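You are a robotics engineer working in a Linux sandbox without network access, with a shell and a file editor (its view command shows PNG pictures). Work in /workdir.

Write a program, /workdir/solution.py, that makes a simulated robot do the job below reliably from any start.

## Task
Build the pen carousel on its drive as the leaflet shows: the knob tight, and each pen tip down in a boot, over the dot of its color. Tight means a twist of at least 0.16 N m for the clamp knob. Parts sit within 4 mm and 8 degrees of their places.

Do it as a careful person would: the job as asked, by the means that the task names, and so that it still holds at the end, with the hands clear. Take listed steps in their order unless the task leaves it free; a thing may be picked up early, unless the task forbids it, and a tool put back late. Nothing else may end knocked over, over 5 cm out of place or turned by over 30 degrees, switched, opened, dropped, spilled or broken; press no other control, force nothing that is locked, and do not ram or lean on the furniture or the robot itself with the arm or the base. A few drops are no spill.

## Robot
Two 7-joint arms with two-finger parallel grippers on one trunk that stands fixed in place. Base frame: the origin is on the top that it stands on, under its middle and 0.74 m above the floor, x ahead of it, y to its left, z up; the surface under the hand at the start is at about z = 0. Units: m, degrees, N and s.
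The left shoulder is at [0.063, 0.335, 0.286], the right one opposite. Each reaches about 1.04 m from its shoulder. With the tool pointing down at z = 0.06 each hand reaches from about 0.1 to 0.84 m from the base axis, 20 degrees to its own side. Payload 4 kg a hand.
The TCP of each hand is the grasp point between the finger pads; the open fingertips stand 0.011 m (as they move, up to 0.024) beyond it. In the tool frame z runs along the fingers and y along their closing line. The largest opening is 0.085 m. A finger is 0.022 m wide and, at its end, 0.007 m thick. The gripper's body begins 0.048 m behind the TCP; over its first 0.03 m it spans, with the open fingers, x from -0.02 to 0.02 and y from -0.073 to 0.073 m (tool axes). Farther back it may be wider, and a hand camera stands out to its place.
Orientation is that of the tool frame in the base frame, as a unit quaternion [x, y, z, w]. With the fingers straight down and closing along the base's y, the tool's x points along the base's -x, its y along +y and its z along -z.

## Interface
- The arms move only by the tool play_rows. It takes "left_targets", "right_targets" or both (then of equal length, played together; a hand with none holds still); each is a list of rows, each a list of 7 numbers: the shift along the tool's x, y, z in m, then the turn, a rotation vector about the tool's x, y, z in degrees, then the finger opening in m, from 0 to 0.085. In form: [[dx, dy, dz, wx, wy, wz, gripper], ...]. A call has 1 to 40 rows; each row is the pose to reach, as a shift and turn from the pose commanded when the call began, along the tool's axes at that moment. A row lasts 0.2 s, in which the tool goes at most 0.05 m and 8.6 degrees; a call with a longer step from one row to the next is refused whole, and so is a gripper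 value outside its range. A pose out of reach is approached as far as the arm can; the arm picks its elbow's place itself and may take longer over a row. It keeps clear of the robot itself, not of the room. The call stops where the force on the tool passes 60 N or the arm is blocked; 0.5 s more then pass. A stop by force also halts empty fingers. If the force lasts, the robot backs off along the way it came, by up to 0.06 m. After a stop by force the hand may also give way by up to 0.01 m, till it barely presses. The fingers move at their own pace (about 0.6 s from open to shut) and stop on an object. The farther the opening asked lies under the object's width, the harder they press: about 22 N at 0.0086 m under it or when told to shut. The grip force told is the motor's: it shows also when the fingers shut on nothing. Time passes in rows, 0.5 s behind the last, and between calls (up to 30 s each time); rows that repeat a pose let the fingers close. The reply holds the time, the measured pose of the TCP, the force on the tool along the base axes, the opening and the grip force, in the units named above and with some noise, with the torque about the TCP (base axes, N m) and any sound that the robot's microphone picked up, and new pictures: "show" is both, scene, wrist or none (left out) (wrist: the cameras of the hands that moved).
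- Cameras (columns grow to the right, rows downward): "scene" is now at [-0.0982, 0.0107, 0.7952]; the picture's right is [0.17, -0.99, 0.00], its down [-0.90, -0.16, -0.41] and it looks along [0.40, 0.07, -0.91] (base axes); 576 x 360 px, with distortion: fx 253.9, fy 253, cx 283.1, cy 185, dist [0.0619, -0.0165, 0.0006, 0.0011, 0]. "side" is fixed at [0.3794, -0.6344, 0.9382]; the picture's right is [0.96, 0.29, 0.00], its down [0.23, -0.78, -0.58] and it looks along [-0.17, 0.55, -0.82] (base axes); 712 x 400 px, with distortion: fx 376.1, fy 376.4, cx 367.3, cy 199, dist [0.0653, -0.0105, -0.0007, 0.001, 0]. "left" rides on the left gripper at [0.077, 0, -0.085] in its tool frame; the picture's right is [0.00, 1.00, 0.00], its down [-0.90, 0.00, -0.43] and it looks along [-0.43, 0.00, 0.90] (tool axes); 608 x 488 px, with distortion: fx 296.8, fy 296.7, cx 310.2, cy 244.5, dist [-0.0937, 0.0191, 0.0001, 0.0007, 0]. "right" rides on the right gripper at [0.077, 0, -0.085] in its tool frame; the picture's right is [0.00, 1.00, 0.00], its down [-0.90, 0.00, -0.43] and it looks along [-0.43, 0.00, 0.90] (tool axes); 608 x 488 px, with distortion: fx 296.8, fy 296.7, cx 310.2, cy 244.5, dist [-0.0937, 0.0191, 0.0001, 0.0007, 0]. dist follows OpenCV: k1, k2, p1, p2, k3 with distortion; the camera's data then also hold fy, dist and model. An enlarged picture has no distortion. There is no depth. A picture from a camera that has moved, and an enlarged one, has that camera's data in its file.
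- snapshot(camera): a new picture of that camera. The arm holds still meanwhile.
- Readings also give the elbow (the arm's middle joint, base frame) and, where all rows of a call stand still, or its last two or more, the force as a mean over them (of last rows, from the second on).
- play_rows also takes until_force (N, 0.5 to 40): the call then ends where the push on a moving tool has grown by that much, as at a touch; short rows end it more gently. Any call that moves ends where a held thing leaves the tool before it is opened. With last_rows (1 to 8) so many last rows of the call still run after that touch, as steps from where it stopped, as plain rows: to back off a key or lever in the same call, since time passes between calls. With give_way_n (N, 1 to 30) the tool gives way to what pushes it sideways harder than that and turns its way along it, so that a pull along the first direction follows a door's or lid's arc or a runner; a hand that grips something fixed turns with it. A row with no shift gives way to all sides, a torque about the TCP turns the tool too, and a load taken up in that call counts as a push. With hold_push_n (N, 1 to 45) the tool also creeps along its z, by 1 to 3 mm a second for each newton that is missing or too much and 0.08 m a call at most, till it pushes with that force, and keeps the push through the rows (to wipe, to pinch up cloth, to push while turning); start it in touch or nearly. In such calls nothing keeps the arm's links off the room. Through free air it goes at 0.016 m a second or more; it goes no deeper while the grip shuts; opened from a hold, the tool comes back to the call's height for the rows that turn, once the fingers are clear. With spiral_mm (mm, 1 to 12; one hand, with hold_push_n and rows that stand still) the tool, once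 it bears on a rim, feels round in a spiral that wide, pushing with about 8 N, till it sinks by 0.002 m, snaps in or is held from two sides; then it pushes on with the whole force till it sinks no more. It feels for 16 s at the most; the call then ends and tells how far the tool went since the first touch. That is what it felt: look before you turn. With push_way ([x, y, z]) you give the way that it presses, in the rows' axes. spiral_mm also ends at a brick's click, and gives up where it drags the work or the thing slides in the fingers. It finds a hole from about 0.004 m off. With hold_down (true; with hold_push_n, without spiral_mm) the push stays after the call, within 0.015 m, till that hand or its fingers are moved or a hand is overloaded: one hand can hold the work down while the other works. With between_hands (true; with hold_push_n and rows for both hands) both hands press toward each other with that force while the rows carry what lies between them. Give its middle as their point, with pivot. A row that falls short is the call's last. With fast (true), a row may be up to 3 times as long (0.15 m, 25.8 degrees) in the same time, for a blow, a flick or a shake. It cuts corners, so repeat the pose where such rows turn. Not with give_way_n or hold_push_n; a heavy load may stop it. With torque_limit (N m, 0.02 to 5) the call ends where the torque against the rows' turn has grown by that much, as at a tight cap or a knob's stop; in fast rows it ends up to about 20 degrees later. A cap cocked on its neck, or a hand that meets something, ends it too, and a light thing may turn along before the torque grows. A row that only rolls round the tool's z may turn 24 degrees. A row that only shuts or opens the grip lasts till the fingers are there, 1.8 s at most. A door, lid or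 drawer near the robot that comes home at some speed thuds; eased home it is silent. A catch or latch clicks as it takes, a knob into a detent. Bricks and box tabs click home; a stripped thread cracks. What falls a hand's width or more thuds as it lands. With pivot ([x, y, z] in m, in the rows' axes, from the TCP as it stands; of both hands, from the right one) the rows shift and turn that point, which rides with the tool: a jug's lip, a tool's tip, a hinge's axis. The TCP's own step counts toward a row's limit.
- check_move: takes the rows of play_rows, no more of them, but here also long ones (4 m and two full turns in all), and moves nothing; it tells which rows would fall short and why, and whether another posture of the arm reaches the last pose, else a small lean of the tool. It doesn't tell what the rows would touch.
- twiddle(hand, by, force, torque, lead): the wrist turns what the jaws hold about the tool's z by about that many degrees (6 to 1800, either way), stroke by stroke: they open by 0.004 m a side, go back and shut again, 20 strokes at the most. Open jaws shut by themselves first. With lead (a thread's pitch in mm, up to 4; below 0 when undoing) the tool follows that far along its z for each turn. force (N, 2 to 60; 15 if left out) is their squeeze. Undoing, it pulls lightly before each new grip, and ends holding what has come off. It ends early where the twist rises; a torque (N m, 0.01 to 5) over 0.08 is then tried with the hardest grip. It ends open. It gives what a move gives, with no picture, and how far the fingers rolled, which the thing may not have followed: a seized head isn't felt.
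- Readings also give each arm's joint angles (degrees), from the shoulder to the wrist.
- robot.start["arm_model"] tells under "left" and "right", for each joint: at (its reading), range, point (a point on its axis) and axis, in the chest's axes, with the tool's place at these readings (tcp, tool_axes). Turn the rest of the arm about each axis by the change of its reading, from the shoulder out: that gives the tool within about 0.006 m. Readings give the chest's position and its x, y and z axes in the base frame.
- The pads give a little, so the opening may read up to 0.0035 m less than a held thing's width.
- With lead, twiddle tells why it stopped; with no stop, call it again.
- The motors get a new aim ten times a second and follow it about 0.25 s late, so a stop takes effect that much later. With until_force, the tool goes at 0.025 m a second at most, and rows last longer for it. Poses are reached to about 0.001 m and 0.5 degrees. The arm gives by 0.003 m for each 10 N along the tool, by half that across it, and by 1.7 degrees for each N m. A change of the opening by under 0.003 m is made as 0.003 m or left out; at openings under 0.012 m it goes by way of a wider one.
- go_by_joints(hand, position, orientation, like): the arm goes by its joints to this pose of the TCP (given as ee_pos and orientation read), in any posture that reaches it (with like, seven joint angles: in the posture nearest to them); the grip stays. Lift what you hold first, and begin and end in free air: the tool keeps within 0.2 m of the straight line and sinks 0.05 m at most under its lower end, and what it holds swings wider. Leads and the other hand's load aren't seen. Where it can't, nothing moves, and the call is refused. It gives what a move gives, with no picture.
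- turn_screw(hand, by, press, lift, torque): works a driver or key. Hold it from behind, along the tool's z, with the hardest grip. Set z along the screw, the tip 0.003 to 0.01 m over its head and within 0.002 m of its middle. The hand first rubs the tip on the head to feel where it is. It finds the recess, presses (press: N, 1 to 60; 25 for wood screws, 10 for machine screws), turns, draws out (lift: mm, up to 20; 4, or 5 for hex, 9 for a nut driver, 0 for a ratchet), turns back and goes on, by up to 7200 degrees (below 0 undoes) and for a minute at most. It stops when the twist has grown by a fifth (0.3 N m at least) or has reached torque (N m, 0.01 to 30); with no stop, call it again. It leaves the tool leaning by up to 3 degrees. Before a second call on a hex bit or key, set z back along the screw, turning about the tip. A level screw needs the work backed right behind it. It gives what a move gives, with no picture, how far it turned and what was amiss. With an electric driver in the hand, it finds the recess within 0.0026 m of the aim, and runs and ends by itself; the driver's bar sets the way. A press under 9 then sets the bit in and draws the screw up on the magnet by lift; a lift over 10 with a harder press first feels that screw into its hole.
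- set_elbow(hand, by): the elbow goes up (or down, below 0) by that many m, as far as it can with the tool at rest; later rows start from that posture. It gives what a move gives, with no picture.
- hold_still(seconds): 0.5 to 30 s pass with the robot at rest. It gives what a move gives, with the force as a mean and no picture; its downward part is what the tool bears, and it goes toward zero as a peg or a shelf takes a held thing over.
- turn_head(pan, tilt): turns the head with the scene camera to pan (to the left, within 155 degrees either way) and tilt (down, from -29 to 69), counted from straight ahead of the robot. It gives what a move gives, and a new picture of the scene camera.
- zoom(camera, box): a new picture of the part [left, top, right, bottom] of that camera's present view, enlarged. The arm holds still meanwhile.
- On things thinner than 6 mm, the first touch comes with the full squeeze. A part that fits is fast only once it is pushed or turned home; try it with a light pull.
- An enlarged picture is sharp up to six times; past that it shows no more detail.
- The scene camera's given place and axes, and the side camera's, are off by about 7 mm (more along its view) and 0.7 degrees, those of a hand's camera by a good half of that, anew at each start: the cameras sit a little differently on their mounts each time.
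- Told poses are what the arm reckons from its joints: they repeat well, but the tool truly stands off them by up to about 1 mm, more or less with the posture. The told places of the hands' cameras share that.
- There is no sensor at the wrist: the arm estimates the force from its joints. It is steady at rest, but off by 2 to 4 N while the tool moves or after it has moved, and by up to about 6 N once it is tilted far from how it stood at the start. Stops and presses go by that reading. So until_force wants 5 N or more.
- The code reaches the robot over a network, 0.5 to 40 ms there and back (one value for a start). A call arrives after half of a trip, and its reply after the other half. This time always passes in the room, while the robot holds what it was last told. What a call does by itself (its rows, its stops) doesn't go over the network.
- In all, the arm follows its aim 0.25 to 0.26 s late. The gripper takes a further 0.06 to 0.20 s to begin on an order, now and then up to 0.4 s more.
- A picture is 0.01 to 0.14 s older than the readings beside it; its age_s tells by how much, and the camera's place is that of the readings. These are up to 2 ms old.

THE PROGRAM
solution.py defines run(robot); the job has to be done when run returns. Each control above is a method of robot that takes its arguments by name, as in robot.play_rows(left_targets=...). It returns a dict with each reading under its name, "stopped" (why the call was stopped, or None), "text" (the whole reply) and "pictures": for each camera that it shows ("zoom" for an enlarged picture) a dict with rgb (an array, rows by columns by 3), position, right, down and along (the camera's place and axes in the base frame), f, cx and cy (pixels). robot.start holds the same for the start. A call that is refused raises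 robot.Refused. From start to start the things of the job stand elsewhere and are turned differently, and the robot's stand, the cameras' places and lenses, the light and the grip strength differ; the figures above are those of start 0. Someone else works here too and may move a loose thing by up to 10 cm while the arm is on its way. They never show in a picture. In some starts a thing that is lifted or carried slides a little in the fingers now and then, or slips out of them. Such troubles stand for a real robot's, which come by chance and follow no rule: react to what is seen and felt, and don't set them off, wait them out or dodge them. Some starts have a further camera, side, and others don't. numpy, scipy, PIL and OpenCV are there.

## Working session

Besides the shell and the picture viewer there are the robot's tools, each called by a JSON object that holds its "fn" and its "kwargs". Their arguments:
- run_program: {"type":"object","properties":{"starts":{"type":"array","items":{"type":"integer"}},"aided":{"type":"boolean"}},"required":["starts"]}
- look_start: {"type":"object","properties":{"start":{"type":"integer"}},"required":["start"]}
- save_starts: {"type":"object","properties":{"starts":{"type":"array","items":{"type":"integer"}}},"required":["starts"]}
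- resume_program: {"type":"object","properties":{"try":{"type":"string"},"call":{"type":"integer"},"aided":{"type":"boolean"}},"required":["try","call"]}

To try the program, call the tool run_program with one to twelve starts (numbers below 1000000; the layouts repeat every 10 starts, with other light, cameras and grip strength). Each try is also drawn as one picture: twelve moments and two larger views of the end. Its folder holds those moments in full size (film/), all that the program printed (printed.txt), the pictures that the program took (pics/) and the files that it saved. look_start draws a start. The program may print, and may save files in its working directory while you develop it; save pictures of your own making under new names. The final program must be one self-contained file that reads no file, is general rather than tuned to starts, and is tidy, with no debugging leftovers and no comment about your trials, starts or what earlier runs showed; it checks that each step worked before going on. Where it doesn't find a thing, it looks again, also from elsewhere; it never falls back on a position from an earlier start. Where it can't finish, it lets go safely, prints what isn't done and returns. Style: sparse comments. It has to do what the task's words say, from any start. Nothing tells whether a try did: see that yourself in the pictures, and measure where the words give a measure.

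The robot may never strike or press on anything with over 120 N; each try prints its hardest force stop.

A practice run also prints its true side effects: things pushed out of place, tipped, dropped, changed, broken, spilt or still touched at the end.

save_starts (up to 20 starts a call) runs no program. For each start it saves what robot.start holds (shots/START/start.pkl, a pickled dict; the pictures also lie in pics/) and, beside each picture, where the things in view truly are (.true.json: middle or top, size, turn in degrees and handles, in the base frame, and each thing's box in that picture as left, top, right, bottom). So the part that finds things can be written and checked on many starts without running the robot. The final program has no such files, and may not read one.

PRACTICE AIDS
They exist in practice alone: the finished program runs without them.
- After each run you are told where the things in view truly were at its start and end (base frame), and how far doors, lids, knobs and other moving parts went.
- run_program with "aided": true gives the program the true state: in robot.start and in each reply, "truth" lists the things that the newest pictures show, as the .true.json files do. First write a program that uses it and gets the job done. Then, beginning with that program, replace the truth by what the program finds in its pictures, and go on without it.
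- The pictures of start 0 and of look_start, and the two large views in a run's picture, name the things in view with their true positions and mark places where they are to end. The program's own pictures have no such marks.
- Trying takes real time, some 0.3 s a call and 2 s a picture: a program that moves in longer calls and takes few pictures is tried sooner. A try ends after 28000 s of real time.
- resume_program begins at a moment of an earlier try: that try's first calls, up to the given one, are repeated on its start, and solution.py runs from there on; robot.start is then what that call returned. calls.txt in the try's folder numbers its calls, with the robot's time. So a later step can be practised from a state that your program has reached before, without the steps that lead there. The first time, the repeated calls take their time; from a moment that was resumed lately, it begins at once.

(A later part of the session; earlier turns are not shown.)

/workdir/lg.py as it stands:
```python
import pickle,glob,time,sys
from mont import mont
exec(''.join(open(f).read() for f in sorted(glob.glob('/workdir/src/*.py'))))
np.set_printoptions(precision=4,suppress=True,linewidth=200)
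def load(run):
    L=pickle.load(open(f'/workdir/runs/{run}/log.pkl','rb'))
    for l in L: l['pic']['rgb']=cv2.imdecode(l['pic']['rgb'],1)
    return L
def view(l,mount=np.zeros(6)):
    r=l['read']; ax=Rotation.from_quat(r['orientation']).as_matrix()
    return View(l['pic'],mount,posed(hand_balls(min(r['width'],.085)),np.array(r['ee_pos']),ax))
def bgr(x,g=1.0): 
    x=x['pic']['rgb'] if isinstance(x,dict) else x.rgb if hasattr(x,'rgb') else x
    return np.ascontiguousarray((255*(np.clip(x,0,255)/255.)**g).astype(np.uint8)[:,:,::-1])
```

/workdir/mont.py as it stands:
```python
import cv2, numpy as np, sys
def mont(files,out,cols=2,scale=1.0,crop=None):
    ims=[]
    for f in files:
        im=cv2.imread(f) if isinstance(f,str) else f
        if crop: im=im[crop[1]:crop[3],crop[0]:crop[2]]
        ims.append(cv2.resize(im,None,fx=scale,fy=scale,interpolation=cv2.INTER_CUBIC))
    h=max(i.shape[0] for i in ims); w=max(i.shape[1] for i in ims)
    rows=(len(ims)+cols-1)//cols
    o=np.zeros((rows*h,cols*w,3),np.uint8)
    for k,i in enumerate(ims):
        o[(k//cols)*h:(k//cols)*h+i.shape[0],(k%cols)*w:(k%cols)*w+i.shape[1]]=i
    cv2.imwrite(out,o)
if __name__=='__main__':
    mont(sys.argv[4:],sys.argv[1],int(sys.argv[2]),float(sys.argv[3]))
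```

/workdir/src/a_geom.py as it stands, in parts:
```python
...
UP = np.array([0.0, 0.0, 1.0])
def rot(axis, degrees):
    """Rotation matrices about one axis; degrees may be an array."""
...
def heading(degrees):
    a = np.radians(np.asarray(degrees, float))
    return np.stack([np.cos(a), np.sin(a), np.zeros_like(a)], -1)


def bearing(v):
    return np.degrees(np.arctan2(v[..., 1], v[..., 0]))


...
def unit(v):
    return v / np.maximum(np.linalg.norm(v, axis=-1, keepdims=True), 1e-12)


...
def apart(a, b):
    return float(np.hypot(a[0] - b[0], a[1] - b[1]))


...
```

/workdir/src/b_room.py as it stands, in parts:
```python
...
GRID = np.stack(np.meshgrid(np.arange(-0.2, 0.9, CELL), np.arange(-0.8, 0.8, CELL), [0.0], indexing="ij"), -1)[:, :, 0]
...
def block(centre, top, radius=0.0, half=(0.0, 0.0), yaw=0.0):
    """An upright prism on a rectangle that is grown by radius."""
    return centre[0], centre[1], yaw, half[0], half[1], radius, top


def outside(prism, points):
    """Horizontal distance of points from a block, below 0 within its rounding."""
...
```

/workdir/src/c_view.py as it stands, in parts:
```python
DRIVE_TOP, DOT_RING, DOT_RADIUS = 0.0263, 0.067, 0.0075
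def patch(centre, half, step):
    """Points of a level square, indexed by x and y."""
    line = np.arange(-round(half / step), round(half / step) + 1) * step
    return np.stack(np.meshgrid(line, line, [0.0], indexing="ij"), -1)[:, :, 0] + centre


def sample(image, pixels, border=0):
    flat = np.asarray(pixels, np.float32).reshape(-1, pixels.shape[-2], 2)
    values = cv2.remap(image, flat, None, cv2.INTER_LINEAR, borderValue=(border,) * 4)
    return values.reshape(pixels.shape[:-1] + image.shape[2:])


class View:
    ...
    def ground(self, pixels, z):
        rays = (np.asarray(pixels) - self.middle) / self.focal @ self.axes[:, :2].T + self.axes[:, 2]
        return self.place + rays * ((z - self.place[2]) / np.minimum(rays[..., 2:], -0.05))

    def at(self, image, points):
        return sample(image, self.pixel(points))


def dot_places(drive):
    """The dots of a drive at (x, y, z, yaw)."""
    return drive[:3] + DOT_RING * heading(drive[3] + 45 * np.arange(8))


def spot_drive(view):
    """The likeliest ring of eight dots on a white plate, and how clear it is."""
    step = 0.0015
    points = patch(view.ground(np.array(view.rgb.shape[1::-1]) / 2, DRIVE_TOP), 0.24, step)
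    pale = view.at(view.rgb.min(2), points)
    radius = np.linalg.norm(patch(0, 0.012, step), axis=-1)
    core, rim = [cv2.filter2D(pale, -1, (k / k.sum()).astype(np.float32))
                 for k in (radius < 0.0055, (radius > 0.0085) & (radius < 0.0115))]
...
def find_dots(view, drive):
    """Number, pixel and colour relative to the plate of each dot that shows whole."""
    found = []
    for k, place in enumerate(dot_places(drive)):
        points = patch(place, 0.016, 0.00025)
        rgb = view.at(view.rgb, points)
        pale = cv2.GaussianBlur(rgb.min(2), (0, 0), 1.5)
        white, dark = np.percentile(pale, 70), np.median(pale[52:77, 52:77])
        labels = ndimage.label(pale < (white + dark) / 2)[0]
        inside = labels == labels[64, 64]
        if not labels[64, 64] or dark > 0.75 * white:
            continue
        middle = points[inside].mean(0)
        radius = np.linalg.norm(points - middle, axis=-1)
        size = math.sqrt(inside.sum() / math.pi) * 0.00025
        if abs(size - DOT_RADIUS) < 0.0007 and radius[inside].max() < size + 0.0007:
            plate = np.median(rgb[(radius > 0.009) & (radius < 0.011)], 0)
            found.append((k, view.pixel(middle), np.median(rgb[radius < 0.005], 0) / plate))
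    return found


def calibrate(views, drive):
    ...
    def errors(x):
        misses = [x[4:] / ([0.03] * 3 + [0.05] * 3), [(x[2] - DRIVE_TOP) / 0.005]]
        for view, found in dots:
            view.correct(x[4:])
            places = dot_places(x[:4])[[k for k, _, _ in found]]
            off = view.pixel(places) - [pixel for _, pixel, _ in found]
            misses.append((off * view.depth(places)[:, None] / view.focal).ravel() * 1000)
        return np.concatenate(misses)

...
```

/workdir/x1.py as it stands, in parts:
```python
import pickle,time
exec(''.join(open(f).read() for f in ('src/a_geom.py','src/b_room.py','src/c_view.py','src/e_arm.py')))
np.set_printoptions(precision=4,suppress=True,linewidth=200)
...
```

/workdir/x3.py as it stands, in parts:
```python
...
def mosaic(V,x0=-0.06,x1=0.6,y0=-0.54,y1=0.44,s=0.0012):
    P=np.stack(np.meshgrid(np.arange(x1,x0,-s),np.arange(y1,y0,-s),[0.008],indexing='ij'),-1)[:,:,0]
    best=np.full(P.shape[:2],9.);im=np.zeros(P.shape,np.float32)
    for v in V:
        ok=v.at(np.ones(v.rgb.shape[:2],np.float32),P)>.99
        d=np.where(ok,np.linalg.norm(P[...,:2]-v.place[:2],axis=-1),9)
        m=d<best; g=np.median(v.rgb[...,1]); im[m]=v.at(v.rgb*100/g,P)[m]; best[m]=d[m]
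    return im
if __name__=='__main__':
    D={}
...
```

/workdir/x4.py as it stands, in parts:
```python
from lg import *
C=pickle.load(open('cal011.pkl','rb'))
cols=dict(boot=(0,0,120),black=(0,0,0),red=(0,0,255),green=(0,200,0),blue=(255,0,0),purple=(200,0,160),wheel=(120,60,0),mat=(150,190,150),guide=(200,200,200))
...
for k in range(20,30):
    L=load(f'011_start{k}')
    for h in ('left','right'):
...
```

View /workdir/v/a.png

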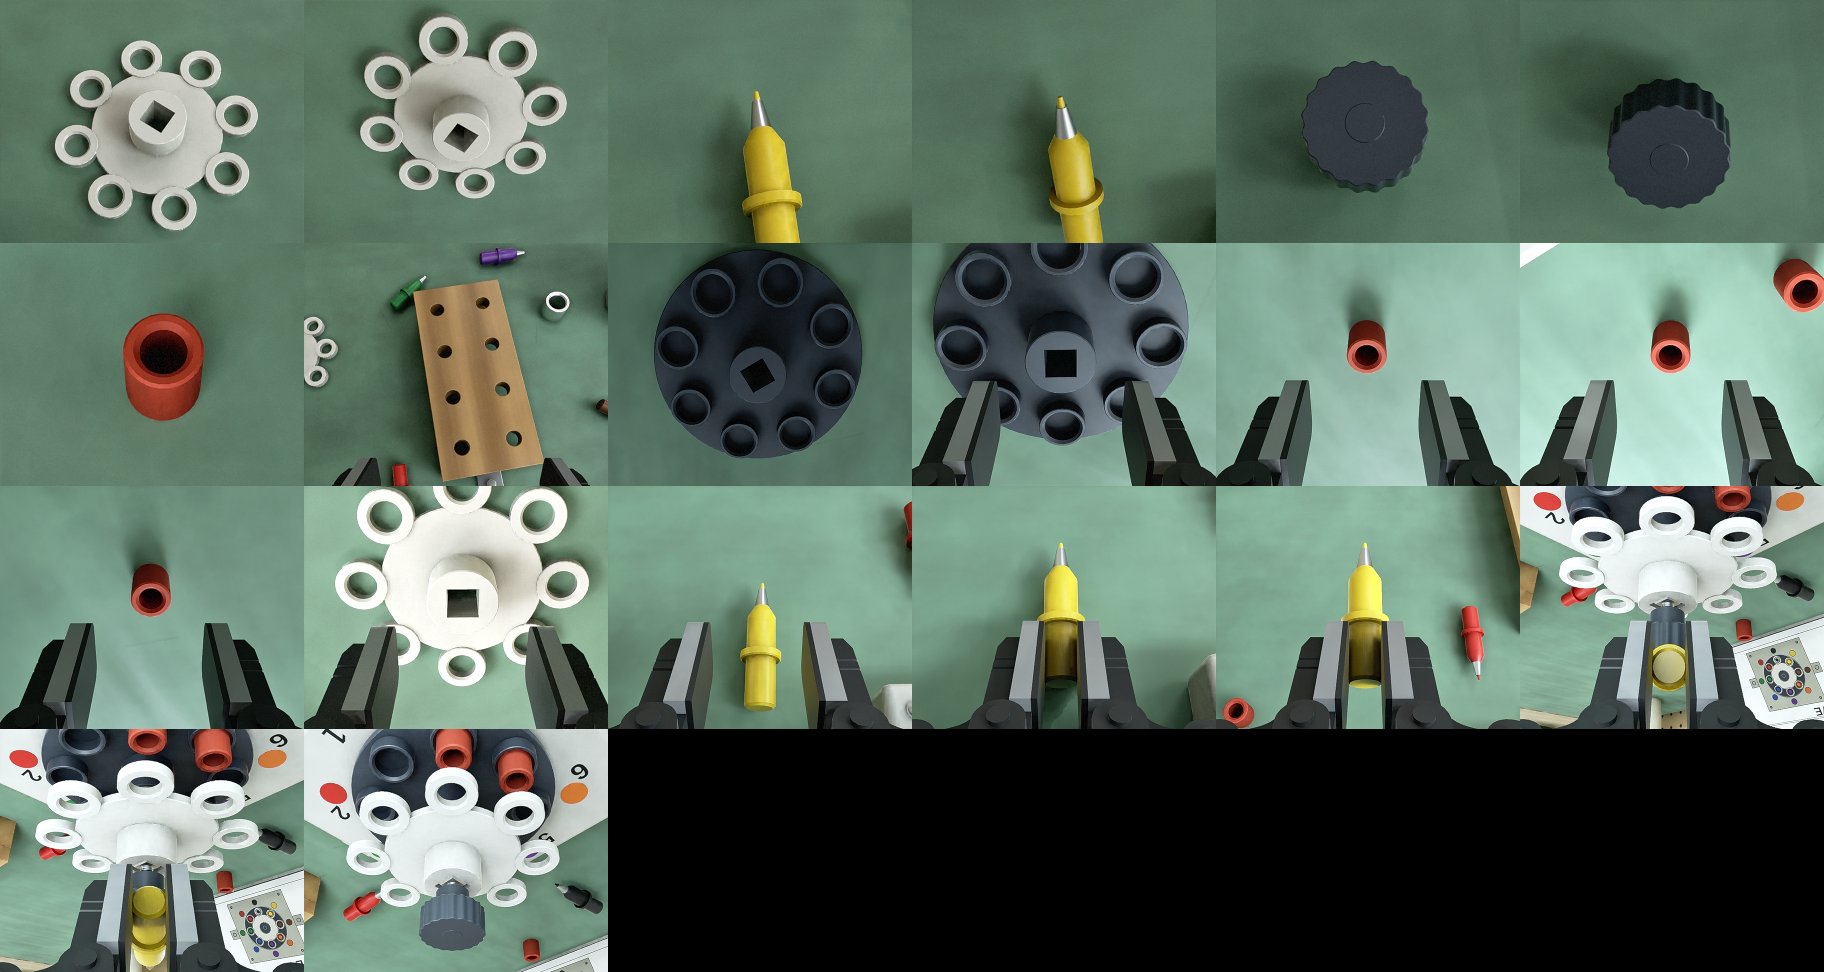

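```bash
cd /workdir && python3 - <<'EOF'
s=open('src/c_view.py').read()
s=s.replace('''    def at(self, image, points):
        return sample(image, self.pixel(points))
''','''    def at(self, image, points):
        return sample(image, self.pixel(points))

    def outline(self, points):
        return cv2.convexHull(np.clip(self.pixel(points), -1e4, 1e4).astype(np.float32))[:, 0]

    def unhidden(self, solids):
        """1 where neither the hand nor one of these convex sets of points shows."""
        seen = np.ones(self.rgb.shape[:2], np.uint8)
        for points in solids:
            cv2.fillConvexPoly(seen, np.round(self.outline(points)).astype(np.int32), 0)
        balls = self.hand[self.depth(self.hand[:, :3]) > 0.08]
        for pixel, radius in zip(self.pixel(balls[:, :3]), (balls[:, 3] + 0.0015) / self.depth(balls[:, :3])):
            cv2.circle(seen, tuple(np.round(pixel).astype(int).tolist()), int(radius * self.focal), 0, -1)
        return seen.astype(np.float32)
''')
s=s.replace('''    """Number, pixel and colour relative to the plate of each dot that shows whole."""''','''    """Number, pixel, colour and the plate's colour for each dot that shows whole."""''')
s=s.replace("np.median(rgb[radius < 0.005], 0) / plate))","np.median(rgb[radius < 0.005], 0), plate))")
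s=s.replace("[[k for k, _, _ in found]]","[[dot[0] for dot in found]]").replace("[pixel for _, pixel, _ in found]","[dot[1] for dot in found]")
s+='''

def chroma(rgb):
    """Log colour ratios as complex numbers: the angle is the hue."""
    red, green, blue = np.moveaxis(np.log(rgb + 3), -1, 0)
    return red - green + 1j * (blue - green)


def ramp(value, start, end):
    return np.clip((value - start) / (end - start), 0, 1).astype(np.float32)


class Palette:
    """How one camera shows the drive's plate, its dots and the mat."""

    def __init__(self, survey, dots):
        plate = np.median([dot[3] / dot[3].mean() for dot in dots if dot[3].max() < 250] or [np.ones(3)], 0)
        self.balance = (1 / plate).astype(np.float32)
        pixels = chroma(np.array([view.rgb[::8, ::8] for view in survey]) * self.balance)
        self.mat = complex(np.median(pixels.real), np.median(pixels.imag))
        self.dots = np.array([np.median([dot[2] / dot[3] for dot in dots if dot[0] == k], 0) for k in range(8)])

    def read(self, view):
        """Adds to a view how far each pixel is mat, its colour relative to the mat's brightness, and its tint."""
        rgb = cv2.GaussianBlur(view.rgb, (0, 0), max(0.8, view.focal / 900)) * self.balance
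        tone = chroma(rgb)
        along = tone / self.mat
        plain = (np.abs(along.real - 1) < 0.6) & (np.abs(along.imag) < 0.3)
        small = cv2.resize(np.dstack([plain, plain * along.real, plain * rgb.mean(2)]).astype(np.float32), (38, 30),
                           interpolation=cv2.INTER_AREA)
        small = cv2.GaussianBlur(small, (0, 0), view.focal / 300) + 0.02 * small.mean((0, 1)) + [1e-5, 1e-5, 8e-4]
        local = cv2.resize(small[..., 1:] / small[..., :1], rgb.shape[1::-1])
        level = along.real / local[..., 0]
        view.mat = ramp(level, 0.3, 0.65) * ramp(level, 2.0, 1.55) * ramp(np.abs(along.imag), 0.7, 0.35)
        view.relative = (rgb / local[..., 1:]).astype(np.float32)
        vivid, light = ramp(np.abs(tone), 0.28, 0.55), ramp(view.relative.mean(2), 0.85, 1.35)
        hue = np.angle(tone)
        tint = np.dstack([vivid * np.cos(hue), vivid * np.sin(hue), (1 - vivid) * (1 - light), (1 - vivid) * light])
        view.tint = (unit(tint) * (1 - view.mat)[..., None]).astype(np.float32)
'''
open('src/c_view.py','w').write(s)
EOF
cat > src/d_parts.py <<'EOF'


SOCKETS = 42 * heading(45 * np.arange(8))[:, :2]
# A part is made of frusta (x, y, low, low radius, high, high radius) in mm, from the middle of its bottom.
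SHAPES = {name: np.array(frusta) / 1000 for name, frusta in {
    "wheel": [(0, 0, 0, 55, 4, 55), (0, 0, 4, 14, 24, 14)] + [(x, y, 4, 10.5, 12, 10.5) for x, y in SOCKETS],
    "boot": [(0, 0, 0, 8, 19, 8)],
    "sleeve": [(0, 0, 0, 12.5, 17, 12.5)],
    "guide": [(0, 0, 0, 33, 4, 33), (0, 0, 4, 14, 20, 14)] + [(x, y, 0, 11, 5, 11) for x, y in SOCKETS],
    "knob": [(0, 0, 0, 7.5, 10, 7.5), (0, 0, 10, 14.6, 24, 14.6)],
    "pen": [(0, 0, 0, 0.6, 12.5, 3), (0, 0, 12.5, 3, 17.5, 6), (0, 0, 17.5, 6, 34.5, 6), (0, 0, 34.5, 8.5, 37.5, 8.5),
            (0, 0, 37.5, 6, 55, 6)]}.items()}
ROUND = heading(np.arange(0, 360, 7.5))


def lying(way):
    """Axes of a part whose top points along a bearing."""
    return rot("z", way) @ rot("y", 90)


class Part:
    def __init__(self, kind, p, axes, score=1.0):
        self.kind, self.p, self.axes, self.score = kind, np.array(p, float), axes, score
        self.shape = SHAPES[kind]
        self.height = self.shape[:, 4].max()
        self.colour = None

    def along(self, distance):
        return self.p + distance * self.axes[:, 2]

    @property
    def middle(self):
        return self.along(self.height / 2)

    @property
    def upright(self):
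        return self.axes[2, 2] > 0.9

    def place(self, points):
        return self.p + points @ self.axes.T

    def solids(self):
        """The two rims of each frustum."""
        return [self.place(np.vstack([[x, y, low] + r * ROUND, [x, y, high] + s * ROUND]))
                for x, y, low, r, high, s in self.shape]

    def blocks(self):
        flat = math.hypot(*self.axes[:2, 2])
        prisms = []
        for x, y, low, r, high, s in self.shape:
            a, b = self.place(np.array([[x, y, low], [x, y, high]]))
            radius = max(r, s) if flat < 0.7 else (r + s) / 2
            top = max(a[2], b[2]) + radius * flat
            half, rounding = (apart(a, b) / 2, radius * (flat > 0.7)), radius * (flat <= 0.7)
            prisms.append(block((a + b) / 2, top, rounding, half, bearing(b - a)))
        return prisms

    def balls(self):
        balls = [(x, y, z, max(r, s)) for x, y, low, r, high, s in self.shape if r < 0.03
                 for z in np.linspace(low, high, 5)[1::2]]
        return np.column_stack([self.place(np.array(balls)[:, :3]), np.array(balls)[:, 3]])

    def core(self):
        """Points well inside the part."""
        return self.place(np.array([[x, y, z] + 0.6 * min(r, s) * way for x, y, low, r, high, s in self.shape
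                                    for z in np.linspace(low, high, 5)[1::2] for way in ROUND[::12]]))

    def overlaps(self, other):
        return apart(self.middle, other.middle) < 0.11 and any(
            (outside(prism, b.core()) <= 0).any() for a, b in ((self, other), (other, self)) for prism in a.blocks())

    def moved(self, p, axes):
        """The part carried along with a frame."""
        part = Part(self.kind, p + axes @ self.p, axes @ self.axes, self.score)
        part.colour = self.colour
        return part


def ring(radius, near, far, count=16, centre=(0, 0)):
    """Template points (x, y, height on the near side, height on the far side) in mm."""
    return [(centre[0] + x, centre[1] + y, near, far) for x, y, _ in radius * heading(np.arange(count) * 360 / count)]


def strip(xs, ys, z):
    return [(x, y, z, z) for x in xs for y in ys]


# Kind, its points of one colour, those round them, turns to try, and its tint.
TEMPLATES = [
    ("wheel", ring(50, 2, 4) + ring(28, 4, 4, 8), ring(61, 0, 4, 24), [0], (0, 0, 1, 0)),
    ("guide", ring(28, 4, 4) + [p for c in SOCKETS for p in ring(8.7, 5, 5, 4, c)], ring(57, 0, 5, 24) + ring(42, 2, 2, 8),
     np.arange(0, 45, 5), (0, 0, 0, 1)),
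    ("pen", strip(np.linspace(-11, 25, 10), (-3.5, 0, 3.5), 8.5) + strip([8.5], (-6.5, 6.5), 8.5),
     strip((-15, -9, -3, 2, 15, 20, 25), (-9.5, 9.5), 8.5) + strip((-24, -19, 31, 33), (-4, 0, 4), 8.5),
     np.arange(0, 360, 12), None),
    ("knob", ring(12, 11, 24) + ring(6, 24, 24, 6), ring(18.5, 6, 24), [0], (0, 0, 1, 0)),
    ("sleeve", ring(10.7, 17, 17), ring(15.5, 0, 17) + ring(5, 17, 17, 8), [0], (0, 0, 0.3, 1)),
    ("boot", ring(6.3, 3, 19, 8) + ring(6.7, 19, 19, 8), ring(11, 0, 19), [0], (1, -0.12, 0, 0))]


def template_points(view, centres, points, turn):
    points = np.array(points) / 1000
    offsets = points[:, :2] @ rot("z", turn)[:2, :2].T
    far = (centres[:, :2] - view.place[:2]) @ offsets.T > 0
    return centres[:, None] + np.dstack([np.broadcast_to(offsets, far.shape + (2,)), np.where(far, points[:, 3], points[:, 2])])


def match(view, seen, centres, kind, inner, outer, turn, tint):
    """How well the template fits at each centre: one colour within, and others, mostly mat, round it."""
    pixels = [view.pixel(template_points(view, centres, points, turn)) for points in (inner, outer)]
    shown = [sample(seen, where) for where in pixels]
    tints = [sample(view.tint, where) for where in pixels]
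    own = unit((tints[0] * shown[0][..., None]).sum(1))
    within, around = [(np.clip(np.einsum("ijk,ik->ij", t, own), 0, 1) * s).sum(1) / (s.sum(1) + 1e-6)
                      for t, s in zip(tints, shown)]
    on_mat = (sample(view.mat, pixels[1]) * shown[1]).sum(1) / (shown[1].sum(1) + 1e-6)
    score = within - around - 0.4 * (1 - shown[0].mean(1)) - 0.15 * (1 - shown[1].mean(1)) - np.maximum(0.45 - on_mat, 0) * 2
    if kind == "pen":
        tip = view.pixel(template_points(view, centres, strip((-23, -20.5, -18), [0], 7), turn))
        metal = np.maximum(1 - sample(view.mat, tip), 0.6 * (1 - sample(seen, tip)))
        return score - 0.25 * (1 - metal.mean(1))
    return score - 2 * np.maximum(0.85 - own @ unit(np.array(tint)), 0)


def detect(view, seen, prisms):
    """Possible parts on the mat, outside these blocks."""
    step = 0.0015
    points = patch(view.ground(np.array(view.rgb.shape[1::-1]) / 2, 0), min(0.28, 150 / view.focal), step)
    free = np.all([outside(prism, points) > 0.002 for prism in prisms], 0)
    solid = view.at((1 - view.mat) * seen, points + 0.01 * UP) > 0.5
    solid = ndimage.binary_closing(solid, iterations=7) & free
    depth = ndimage.distance_transform_edt(view.at(view.mat, points) < 0.5) * step
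    found = []
    for kind, inner, outer, turns, tint in TEMPLATES:
        least, most = {"wheel": (0.015, 0.07), "guide": (0.008, 0.045)}.get(kind, (0, 0.022))
        cells = np.argwhere(solid & (depth >= least) & (depth < most))
        cells = cells[cells.sum(1) % 2 == 0] if len(turns) > 1 else cells
        if not len(cells):
            continue
        centres = points[tuple(cells.T)]
        scores = np.array([match(view, seen, centres, kind, inner, outer, turn, tint) for turn in turns])
        best = scores.max(0)
        while best.max() > 0.42:
            i = best.argmax()
            turn = turns[scores[:, i].argmax()]
            if kind == "pen":
                found.append(Part(kind, centres[i] + 0.0075 * UP - 0.0275 * heading(turn), lying(turn), best[i]))
            else:
                found.append(Part(kind, centres[i], rot("z", turn), best[i]))
            best[np.linalg.norm(centres - centres[i], axis=1) < 1.3 * SHAPES[kind][:, 3].max()] = 0
    return found


def pick_out(candidates):
    """The best candidates that don't overlap; a large part outweighs the small ones that it explains."""
    bonus = {"wheel": 0.3, "guide": 0.3, "pen": 0.12, "knob": 0.1}
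    parts = []
    for part in sorted(candidates, key=lambda c: -c.score - bonus.get(c.kind, 0)):
        if not any(part.overlaps(other) for other in parts):
            parts.append(part)
    return parts
EOF
cat > x5.py <<'EOF'
from lg import *
C=pickle.load(open('cal011.pkl','rb'))
def corners(prism,z):
    x,y,yaw,a,b,r,top=prism
    return np.array([x,y,z])+np.vstack([[i*a,j*b,0]+r*ROUND[::4] for i in (-1,1) for j in (-1,1)])@rot('z',yaw).T
def find_rack(views):
    z=0.034; P=GRID+z*UP; votes=[]
    fine=np.stack(np.meshgrid(np.arange(0,.62,.001),np.arange(-.6,.5,.001),[z],indexing='ij'),-1)[:,:,0]
    yes=np.zeros(fine.shape[:2]); n=yes.copy()
    for v in views:
        yes+=v.at(ramp(v.tint[...,:2]@np.array([.64,-.77]),.6,.85),fine); n+=v.at(np.ones_like(v.mat),fine)
    m=ndimage.binary_opening(ndimage.binary_fill_holes((yes>0.8*n)&(n>0.9)),iterations=8)
    lab,k=ndimage.label(m); out=[]
    for i in range(1,k+1):
        (x,y),(a,b),yaw=cv2.minAreaRect(fine[lab==i][:,:2].astype(np.float32))
        if a<b: a,b,yaw=b,a,yaw+90
        out.append((x,y,a,b,yaw,(lab==i).sum()*1e-6/a/b))
    return min(out,key=lambda o:abs(o[2]-.18)+abs(o[3]-.084))
def setup(k):
    L=load(f'011_start{k}'); V=[]
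    for h in ('right','left'):
        drive,mount=C[k][h][:2]
        W=[view(l,mount) for l in L if l['hand']==h]
        pal=Palette(W,[d for v in W for d in find_dots(v,drive)])
        for v in W: pal.read(v); v.pal=pal
        V+=W
    return L,V,C[k]['right'][0]
if __name__=='__main__':
  ims=[]
  for k in map(int,sys.argv[1:]):
    L,V,drive=setup(k); t=time.time()
    r=find_rack(V[:6]); print(k,'rack',np.array(r),np.round(V[0].pal.mat,2),np.round(V[6].pal.mat,2))
    fix=[block(drive,DRIVE_TOP,0,(.079,.079),drive[3]),block(r,.034,0,(r[2]/2,r[3]/2),r[4]),block(drive,.004,0,(.011,.1),drive[3]),block(r,.004,0,(r[2]/2+.02,.011),r[4])]
    posts=[block((.06,s*.33),.33,.048) for s in (-1,1)]+[block((0,0),.9,.05)]
    cand=[]
    for i,v in enumerate(V):
        seen=v.unhidden([corners(b,b[6]) for b in fix]+[np.vstack([corners(b,0),corners(b,.2)]) for b in posts])
        c=detect(v,seen,fix[:2]+posts)
        for p in c: p.view=i
        cand+=c
    parts=pick_out(cand)
    print(round(time.time()-t,1),{n:[round(float(p.score),2) for p in parts if p.kind==n] for n in SHAPES})
    from x3 import mosaic
    im=bgr(mosaic(V),.8)
    for p in parts:
        for s in p.solids(): cv2.polylines(im,[cv2.convexHull((np.c_[.44-s[:,1],.6-s[:,0]]/.0012).astype(np.int32))],True,(0,255,255))
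        cv2.putText(im,'%s %.2f'%(p.kind[:2],p.score),(int((.44-p.p[1])/.0012)+12,int((.6-p.p[0])/.0012)),0,.4,(255,255,255))
    ims.append(im)
  mont(ims[:4],'v/a.png',2)
EOF
python3 x5.py 20 21 22 27 23 24 25 26 28 29
```

```text
20 rack [ 0.3138 -0.3068  0.0255  0.0191 45.      0.9342] (-0.32-0.2j) (-0.35-0.19j)
11.5 {'wheel': [0.99], 'boot': [1.0, 1.0, 1.0, 1.0, 1.0, 1.0, 1.0, 0.98, 0.5, 0.49, 0.46], 'sleeve': [1.0, 0.67, 0.59], 'guide': [0.74, 0.48], 'knob': [0.97], 'pen': [0.97, 0.96, 0.95, 0.94, 0.92, 0.92, 0.82, 0.74, 0.69, 0.65, 0.65, 0.58, 0.58, 0.58, 0.57, 0.56, 0.56, 0.53, 0.51, 0.48, 0.47, 0.44, 0.43]}
21 rack [ 0.23   -0.2335  0.163   0.084  90.      0.914 ] (-0.35-0.2j) (-0.39-0.19j)
10.4 {'wheel': [0.78], 'boot': [1.0, 1.0, 1.0, 1.0, 1.0, 1.0, 1.0, 1.0, 0.98, 0.98, 0.95, 0.58, 0.46, 0.45], 'sleeve': [1.0], 'guide': [1.0], 'knob': [0.88], 'pen': [1.0, 0.99, 0.98, 0.97, 0.91, 0.9, 0.88, 0.87, 0.81, 0.79, 0.78, 0.73, 0.71, 0.71, 0.69, 0.69, 0.68, 0.67, 0.66, 0.65, 0.65, 0.62, 0.6, 0.59, 0.57, 0.55, 0.54, 0.53, 0.53, 0.53, 0.53, 0.53, 0.5, 0.5, 0.5, 0.49, 0.47, 0.47, 0.45, 0.43]}
22 rack [ 0.2235 -0.353   0.124   0.085  90.      0.8729] (-0.33-0.2j) (-0.37-0.2j)
10.1 {'wheel': [0.74], 'boot': [1.0, 1.0, 1.0, 1.0, 1.0, 1.0, 0.99, 0.98, 0.49, 0.46, 0.43], 'sleeve': [1.0], 'guide': [0.97], 'knob': [0.98, 0.43], 'pen': [1.0, 1.0, 0.97, 0.93, 0.92, 0.91, 0.9, 0.85, 0.77, 0.75, 0.69, 0.68, 0.62, 0.61, 0.61, 0.6, 0.56, 0.56, 0.52, 0.51, 0.51, 0.5, 0.49, 0.48, 0.45, 0.44, 0.44, 0.42, 0.42]}
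27 rack [ 0.2257 -0.3178  0.1799  0.0858 90.4063  0.9741] (-0.36-0.19j) (-0.4-0.2j)
9.7 {'wheel': [0.97], 'boot': [1.0, 1.0, 1.0, 1.0, 1.0, 1.0, 1.0, 0.99], 'sleeve': [1.0], 'guide': [1.0, 0.43], 'knob': [0.99], 'pen': [1.0, 0.99, 0.97, 0.95, 0.9, 0.89, 0.86, 0.84, 0.69, 0.64, 0.63, 0.61, 0.61, 0.56, 0.55, 0.55, 0.54, 0.52, 0.52, 0.51, 0.5, 0.49, 0.49, 0.48, 0.47, 0.46, 0.45, 0.44, 0.42]}
23 rack [ 0.2775 -0.269   0.18    0.085  90.      0.9929] (-0.33-0.21j) (-0.4-0.2j)
7.3 {'wheel': [0.79], 'boot': [1.0, 1.0, 1.0, 1.0, 1.0, 1.0, 1.0, 0.99, 0.47, 0.46], 'sleeve': [1.0, 0.7, 0.69], 'guide': [1.0, 0.52, 0.45], 'knob': [1.0], 'pen': [1.0, 0.97, 0.97, 0.96, 0.92, 0.91, 0.89, 0.88, 0.74, 0.74, 0.7, 0.66, 0.53, 0.43]}
24 rack [ 0.2805 -0.3205  0.179   0.085  90.      0.9221] (-0.36-0.18j) (-0.41-0.21j)
8.3 {'wheel': [0.99], 'boot': [1.0, 1.0, 1.0, 1.0, 1.0, 1.0, 1.0, 0.99, 0.53, 0.48, 0.47, 0.45], 'sleeve': [1.0], 'guide': [1.0, 0.49, 0.44], 'knob': [0.93], 'pen': [1.0, 0.99, 0.96, 0.95, 0.94, 0.92, 0.9, 0.88, 0.71, 0.69, 0.6, 0.55, 0.54, 0.53, 0.53, 0.48, 0.47, 0.46, 0.45, 0.44]}
25 rack [ 0.2825 -0.3135  0.117   0.083  90.      0.6514] (-0.35-0.16j) (-0.38-0.21j)
9.3 {'wheel': [0.71], 'boot': [1.0, 1.0, 1.0, 1.0, 1.0, 1.0, 1.0, 0.99, 0.59, 0.47, 0.45, 0.45], 'sleeve': [1.0], 'guide': [0.94, 0.51, 0.51, 0.47], 'knob': [1.0, 0.44], 'pen': [1.0, 1.0, 1.0, 0.89, 0.87, 0.87, 0.84, 0.78, 0.69, 0.69, 0.66, 0.62, 0.58, 0.56, 0.56, 0.55, 0.49, 0.48, 0.46]}
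26 rack [ 0.2775 -0.3695  0.179   0.085  90.      0.9819] (-0.39-0.18j) (-0.42-0.21j)
7.0 {'wheel': [0.93], 'boot': [1.0, 1.0, 1.0, 1.0, 1.0, 1.0, 1.0, 1.0, 0.5, 0.5, 0.49], 'sleeve': [1.0], 'guide': [1.0, 0.43], 'knob': [0.97, 0.46, 0.43], 'pen': [1.0, 1.0, 0.98, 0.97, 0.97, 0.92, 0.91, 0.89, 0.66, 0.62, 0.61, 0.58, 0.56, 0.51, 0.51, 0.51, 0.5, 0.43, 0.42, 0.42]}
28 rack [ 0.2825 -0.324   0.178   0.085  90.      0.9882] (-0.35-0.18j) (-0.4-0.21j)
7.7 {'wheel': [1.0], 'boot': [1.0, 1.0, 1.0, 1.0, 1.0, 1.0, 1.0, 0.98, 0.67, 0.64, 0.5, 0.47, 0.46, 0.45], 'sleeve': [1.0, 0.53], 'guide': [1.0, 0.45], 'knob': [1.0], 'pen': [1.0, 1.0, 0.99, 0.99, 0.98, 0.98, 0.9, 0.89, 0.73, 0.73, 0.61, 0.61, 0.6, 0.6, 0.58, 0.57, 0.56, 0.56, 0.5, 0.5, 0.44]}
29 rack [ 0.278  -0.282   0.166   0.084  90.      0.8766] (-0.34-0.21j) (-0.4-0.21j)
7.8 {'wheel': [], 'boot': [1.0, 1.0, 1.0, 1.0, 1.0, 1.0, 1.0, 0.99, 0.93, 0.51, 0.43, 0.43, 0.43, 0.42], 'sleeve': [1.0], 'guide': [0.58, 0.51], 'knob': [0.99, 0.45], 'pen': [1.0, 1.0, 0.99, 0.99, 0.98, 0.96, 0.86, 0.82, 0.79, 0.74, 0.7, 0.68, 0.66, 0.65, 0.65, 0.63, 0.58, 0.57, 0.56, 0.53, 0.52, 0.5, 0.49, 0.48, 0.44, 0.44, 0.43]}
```

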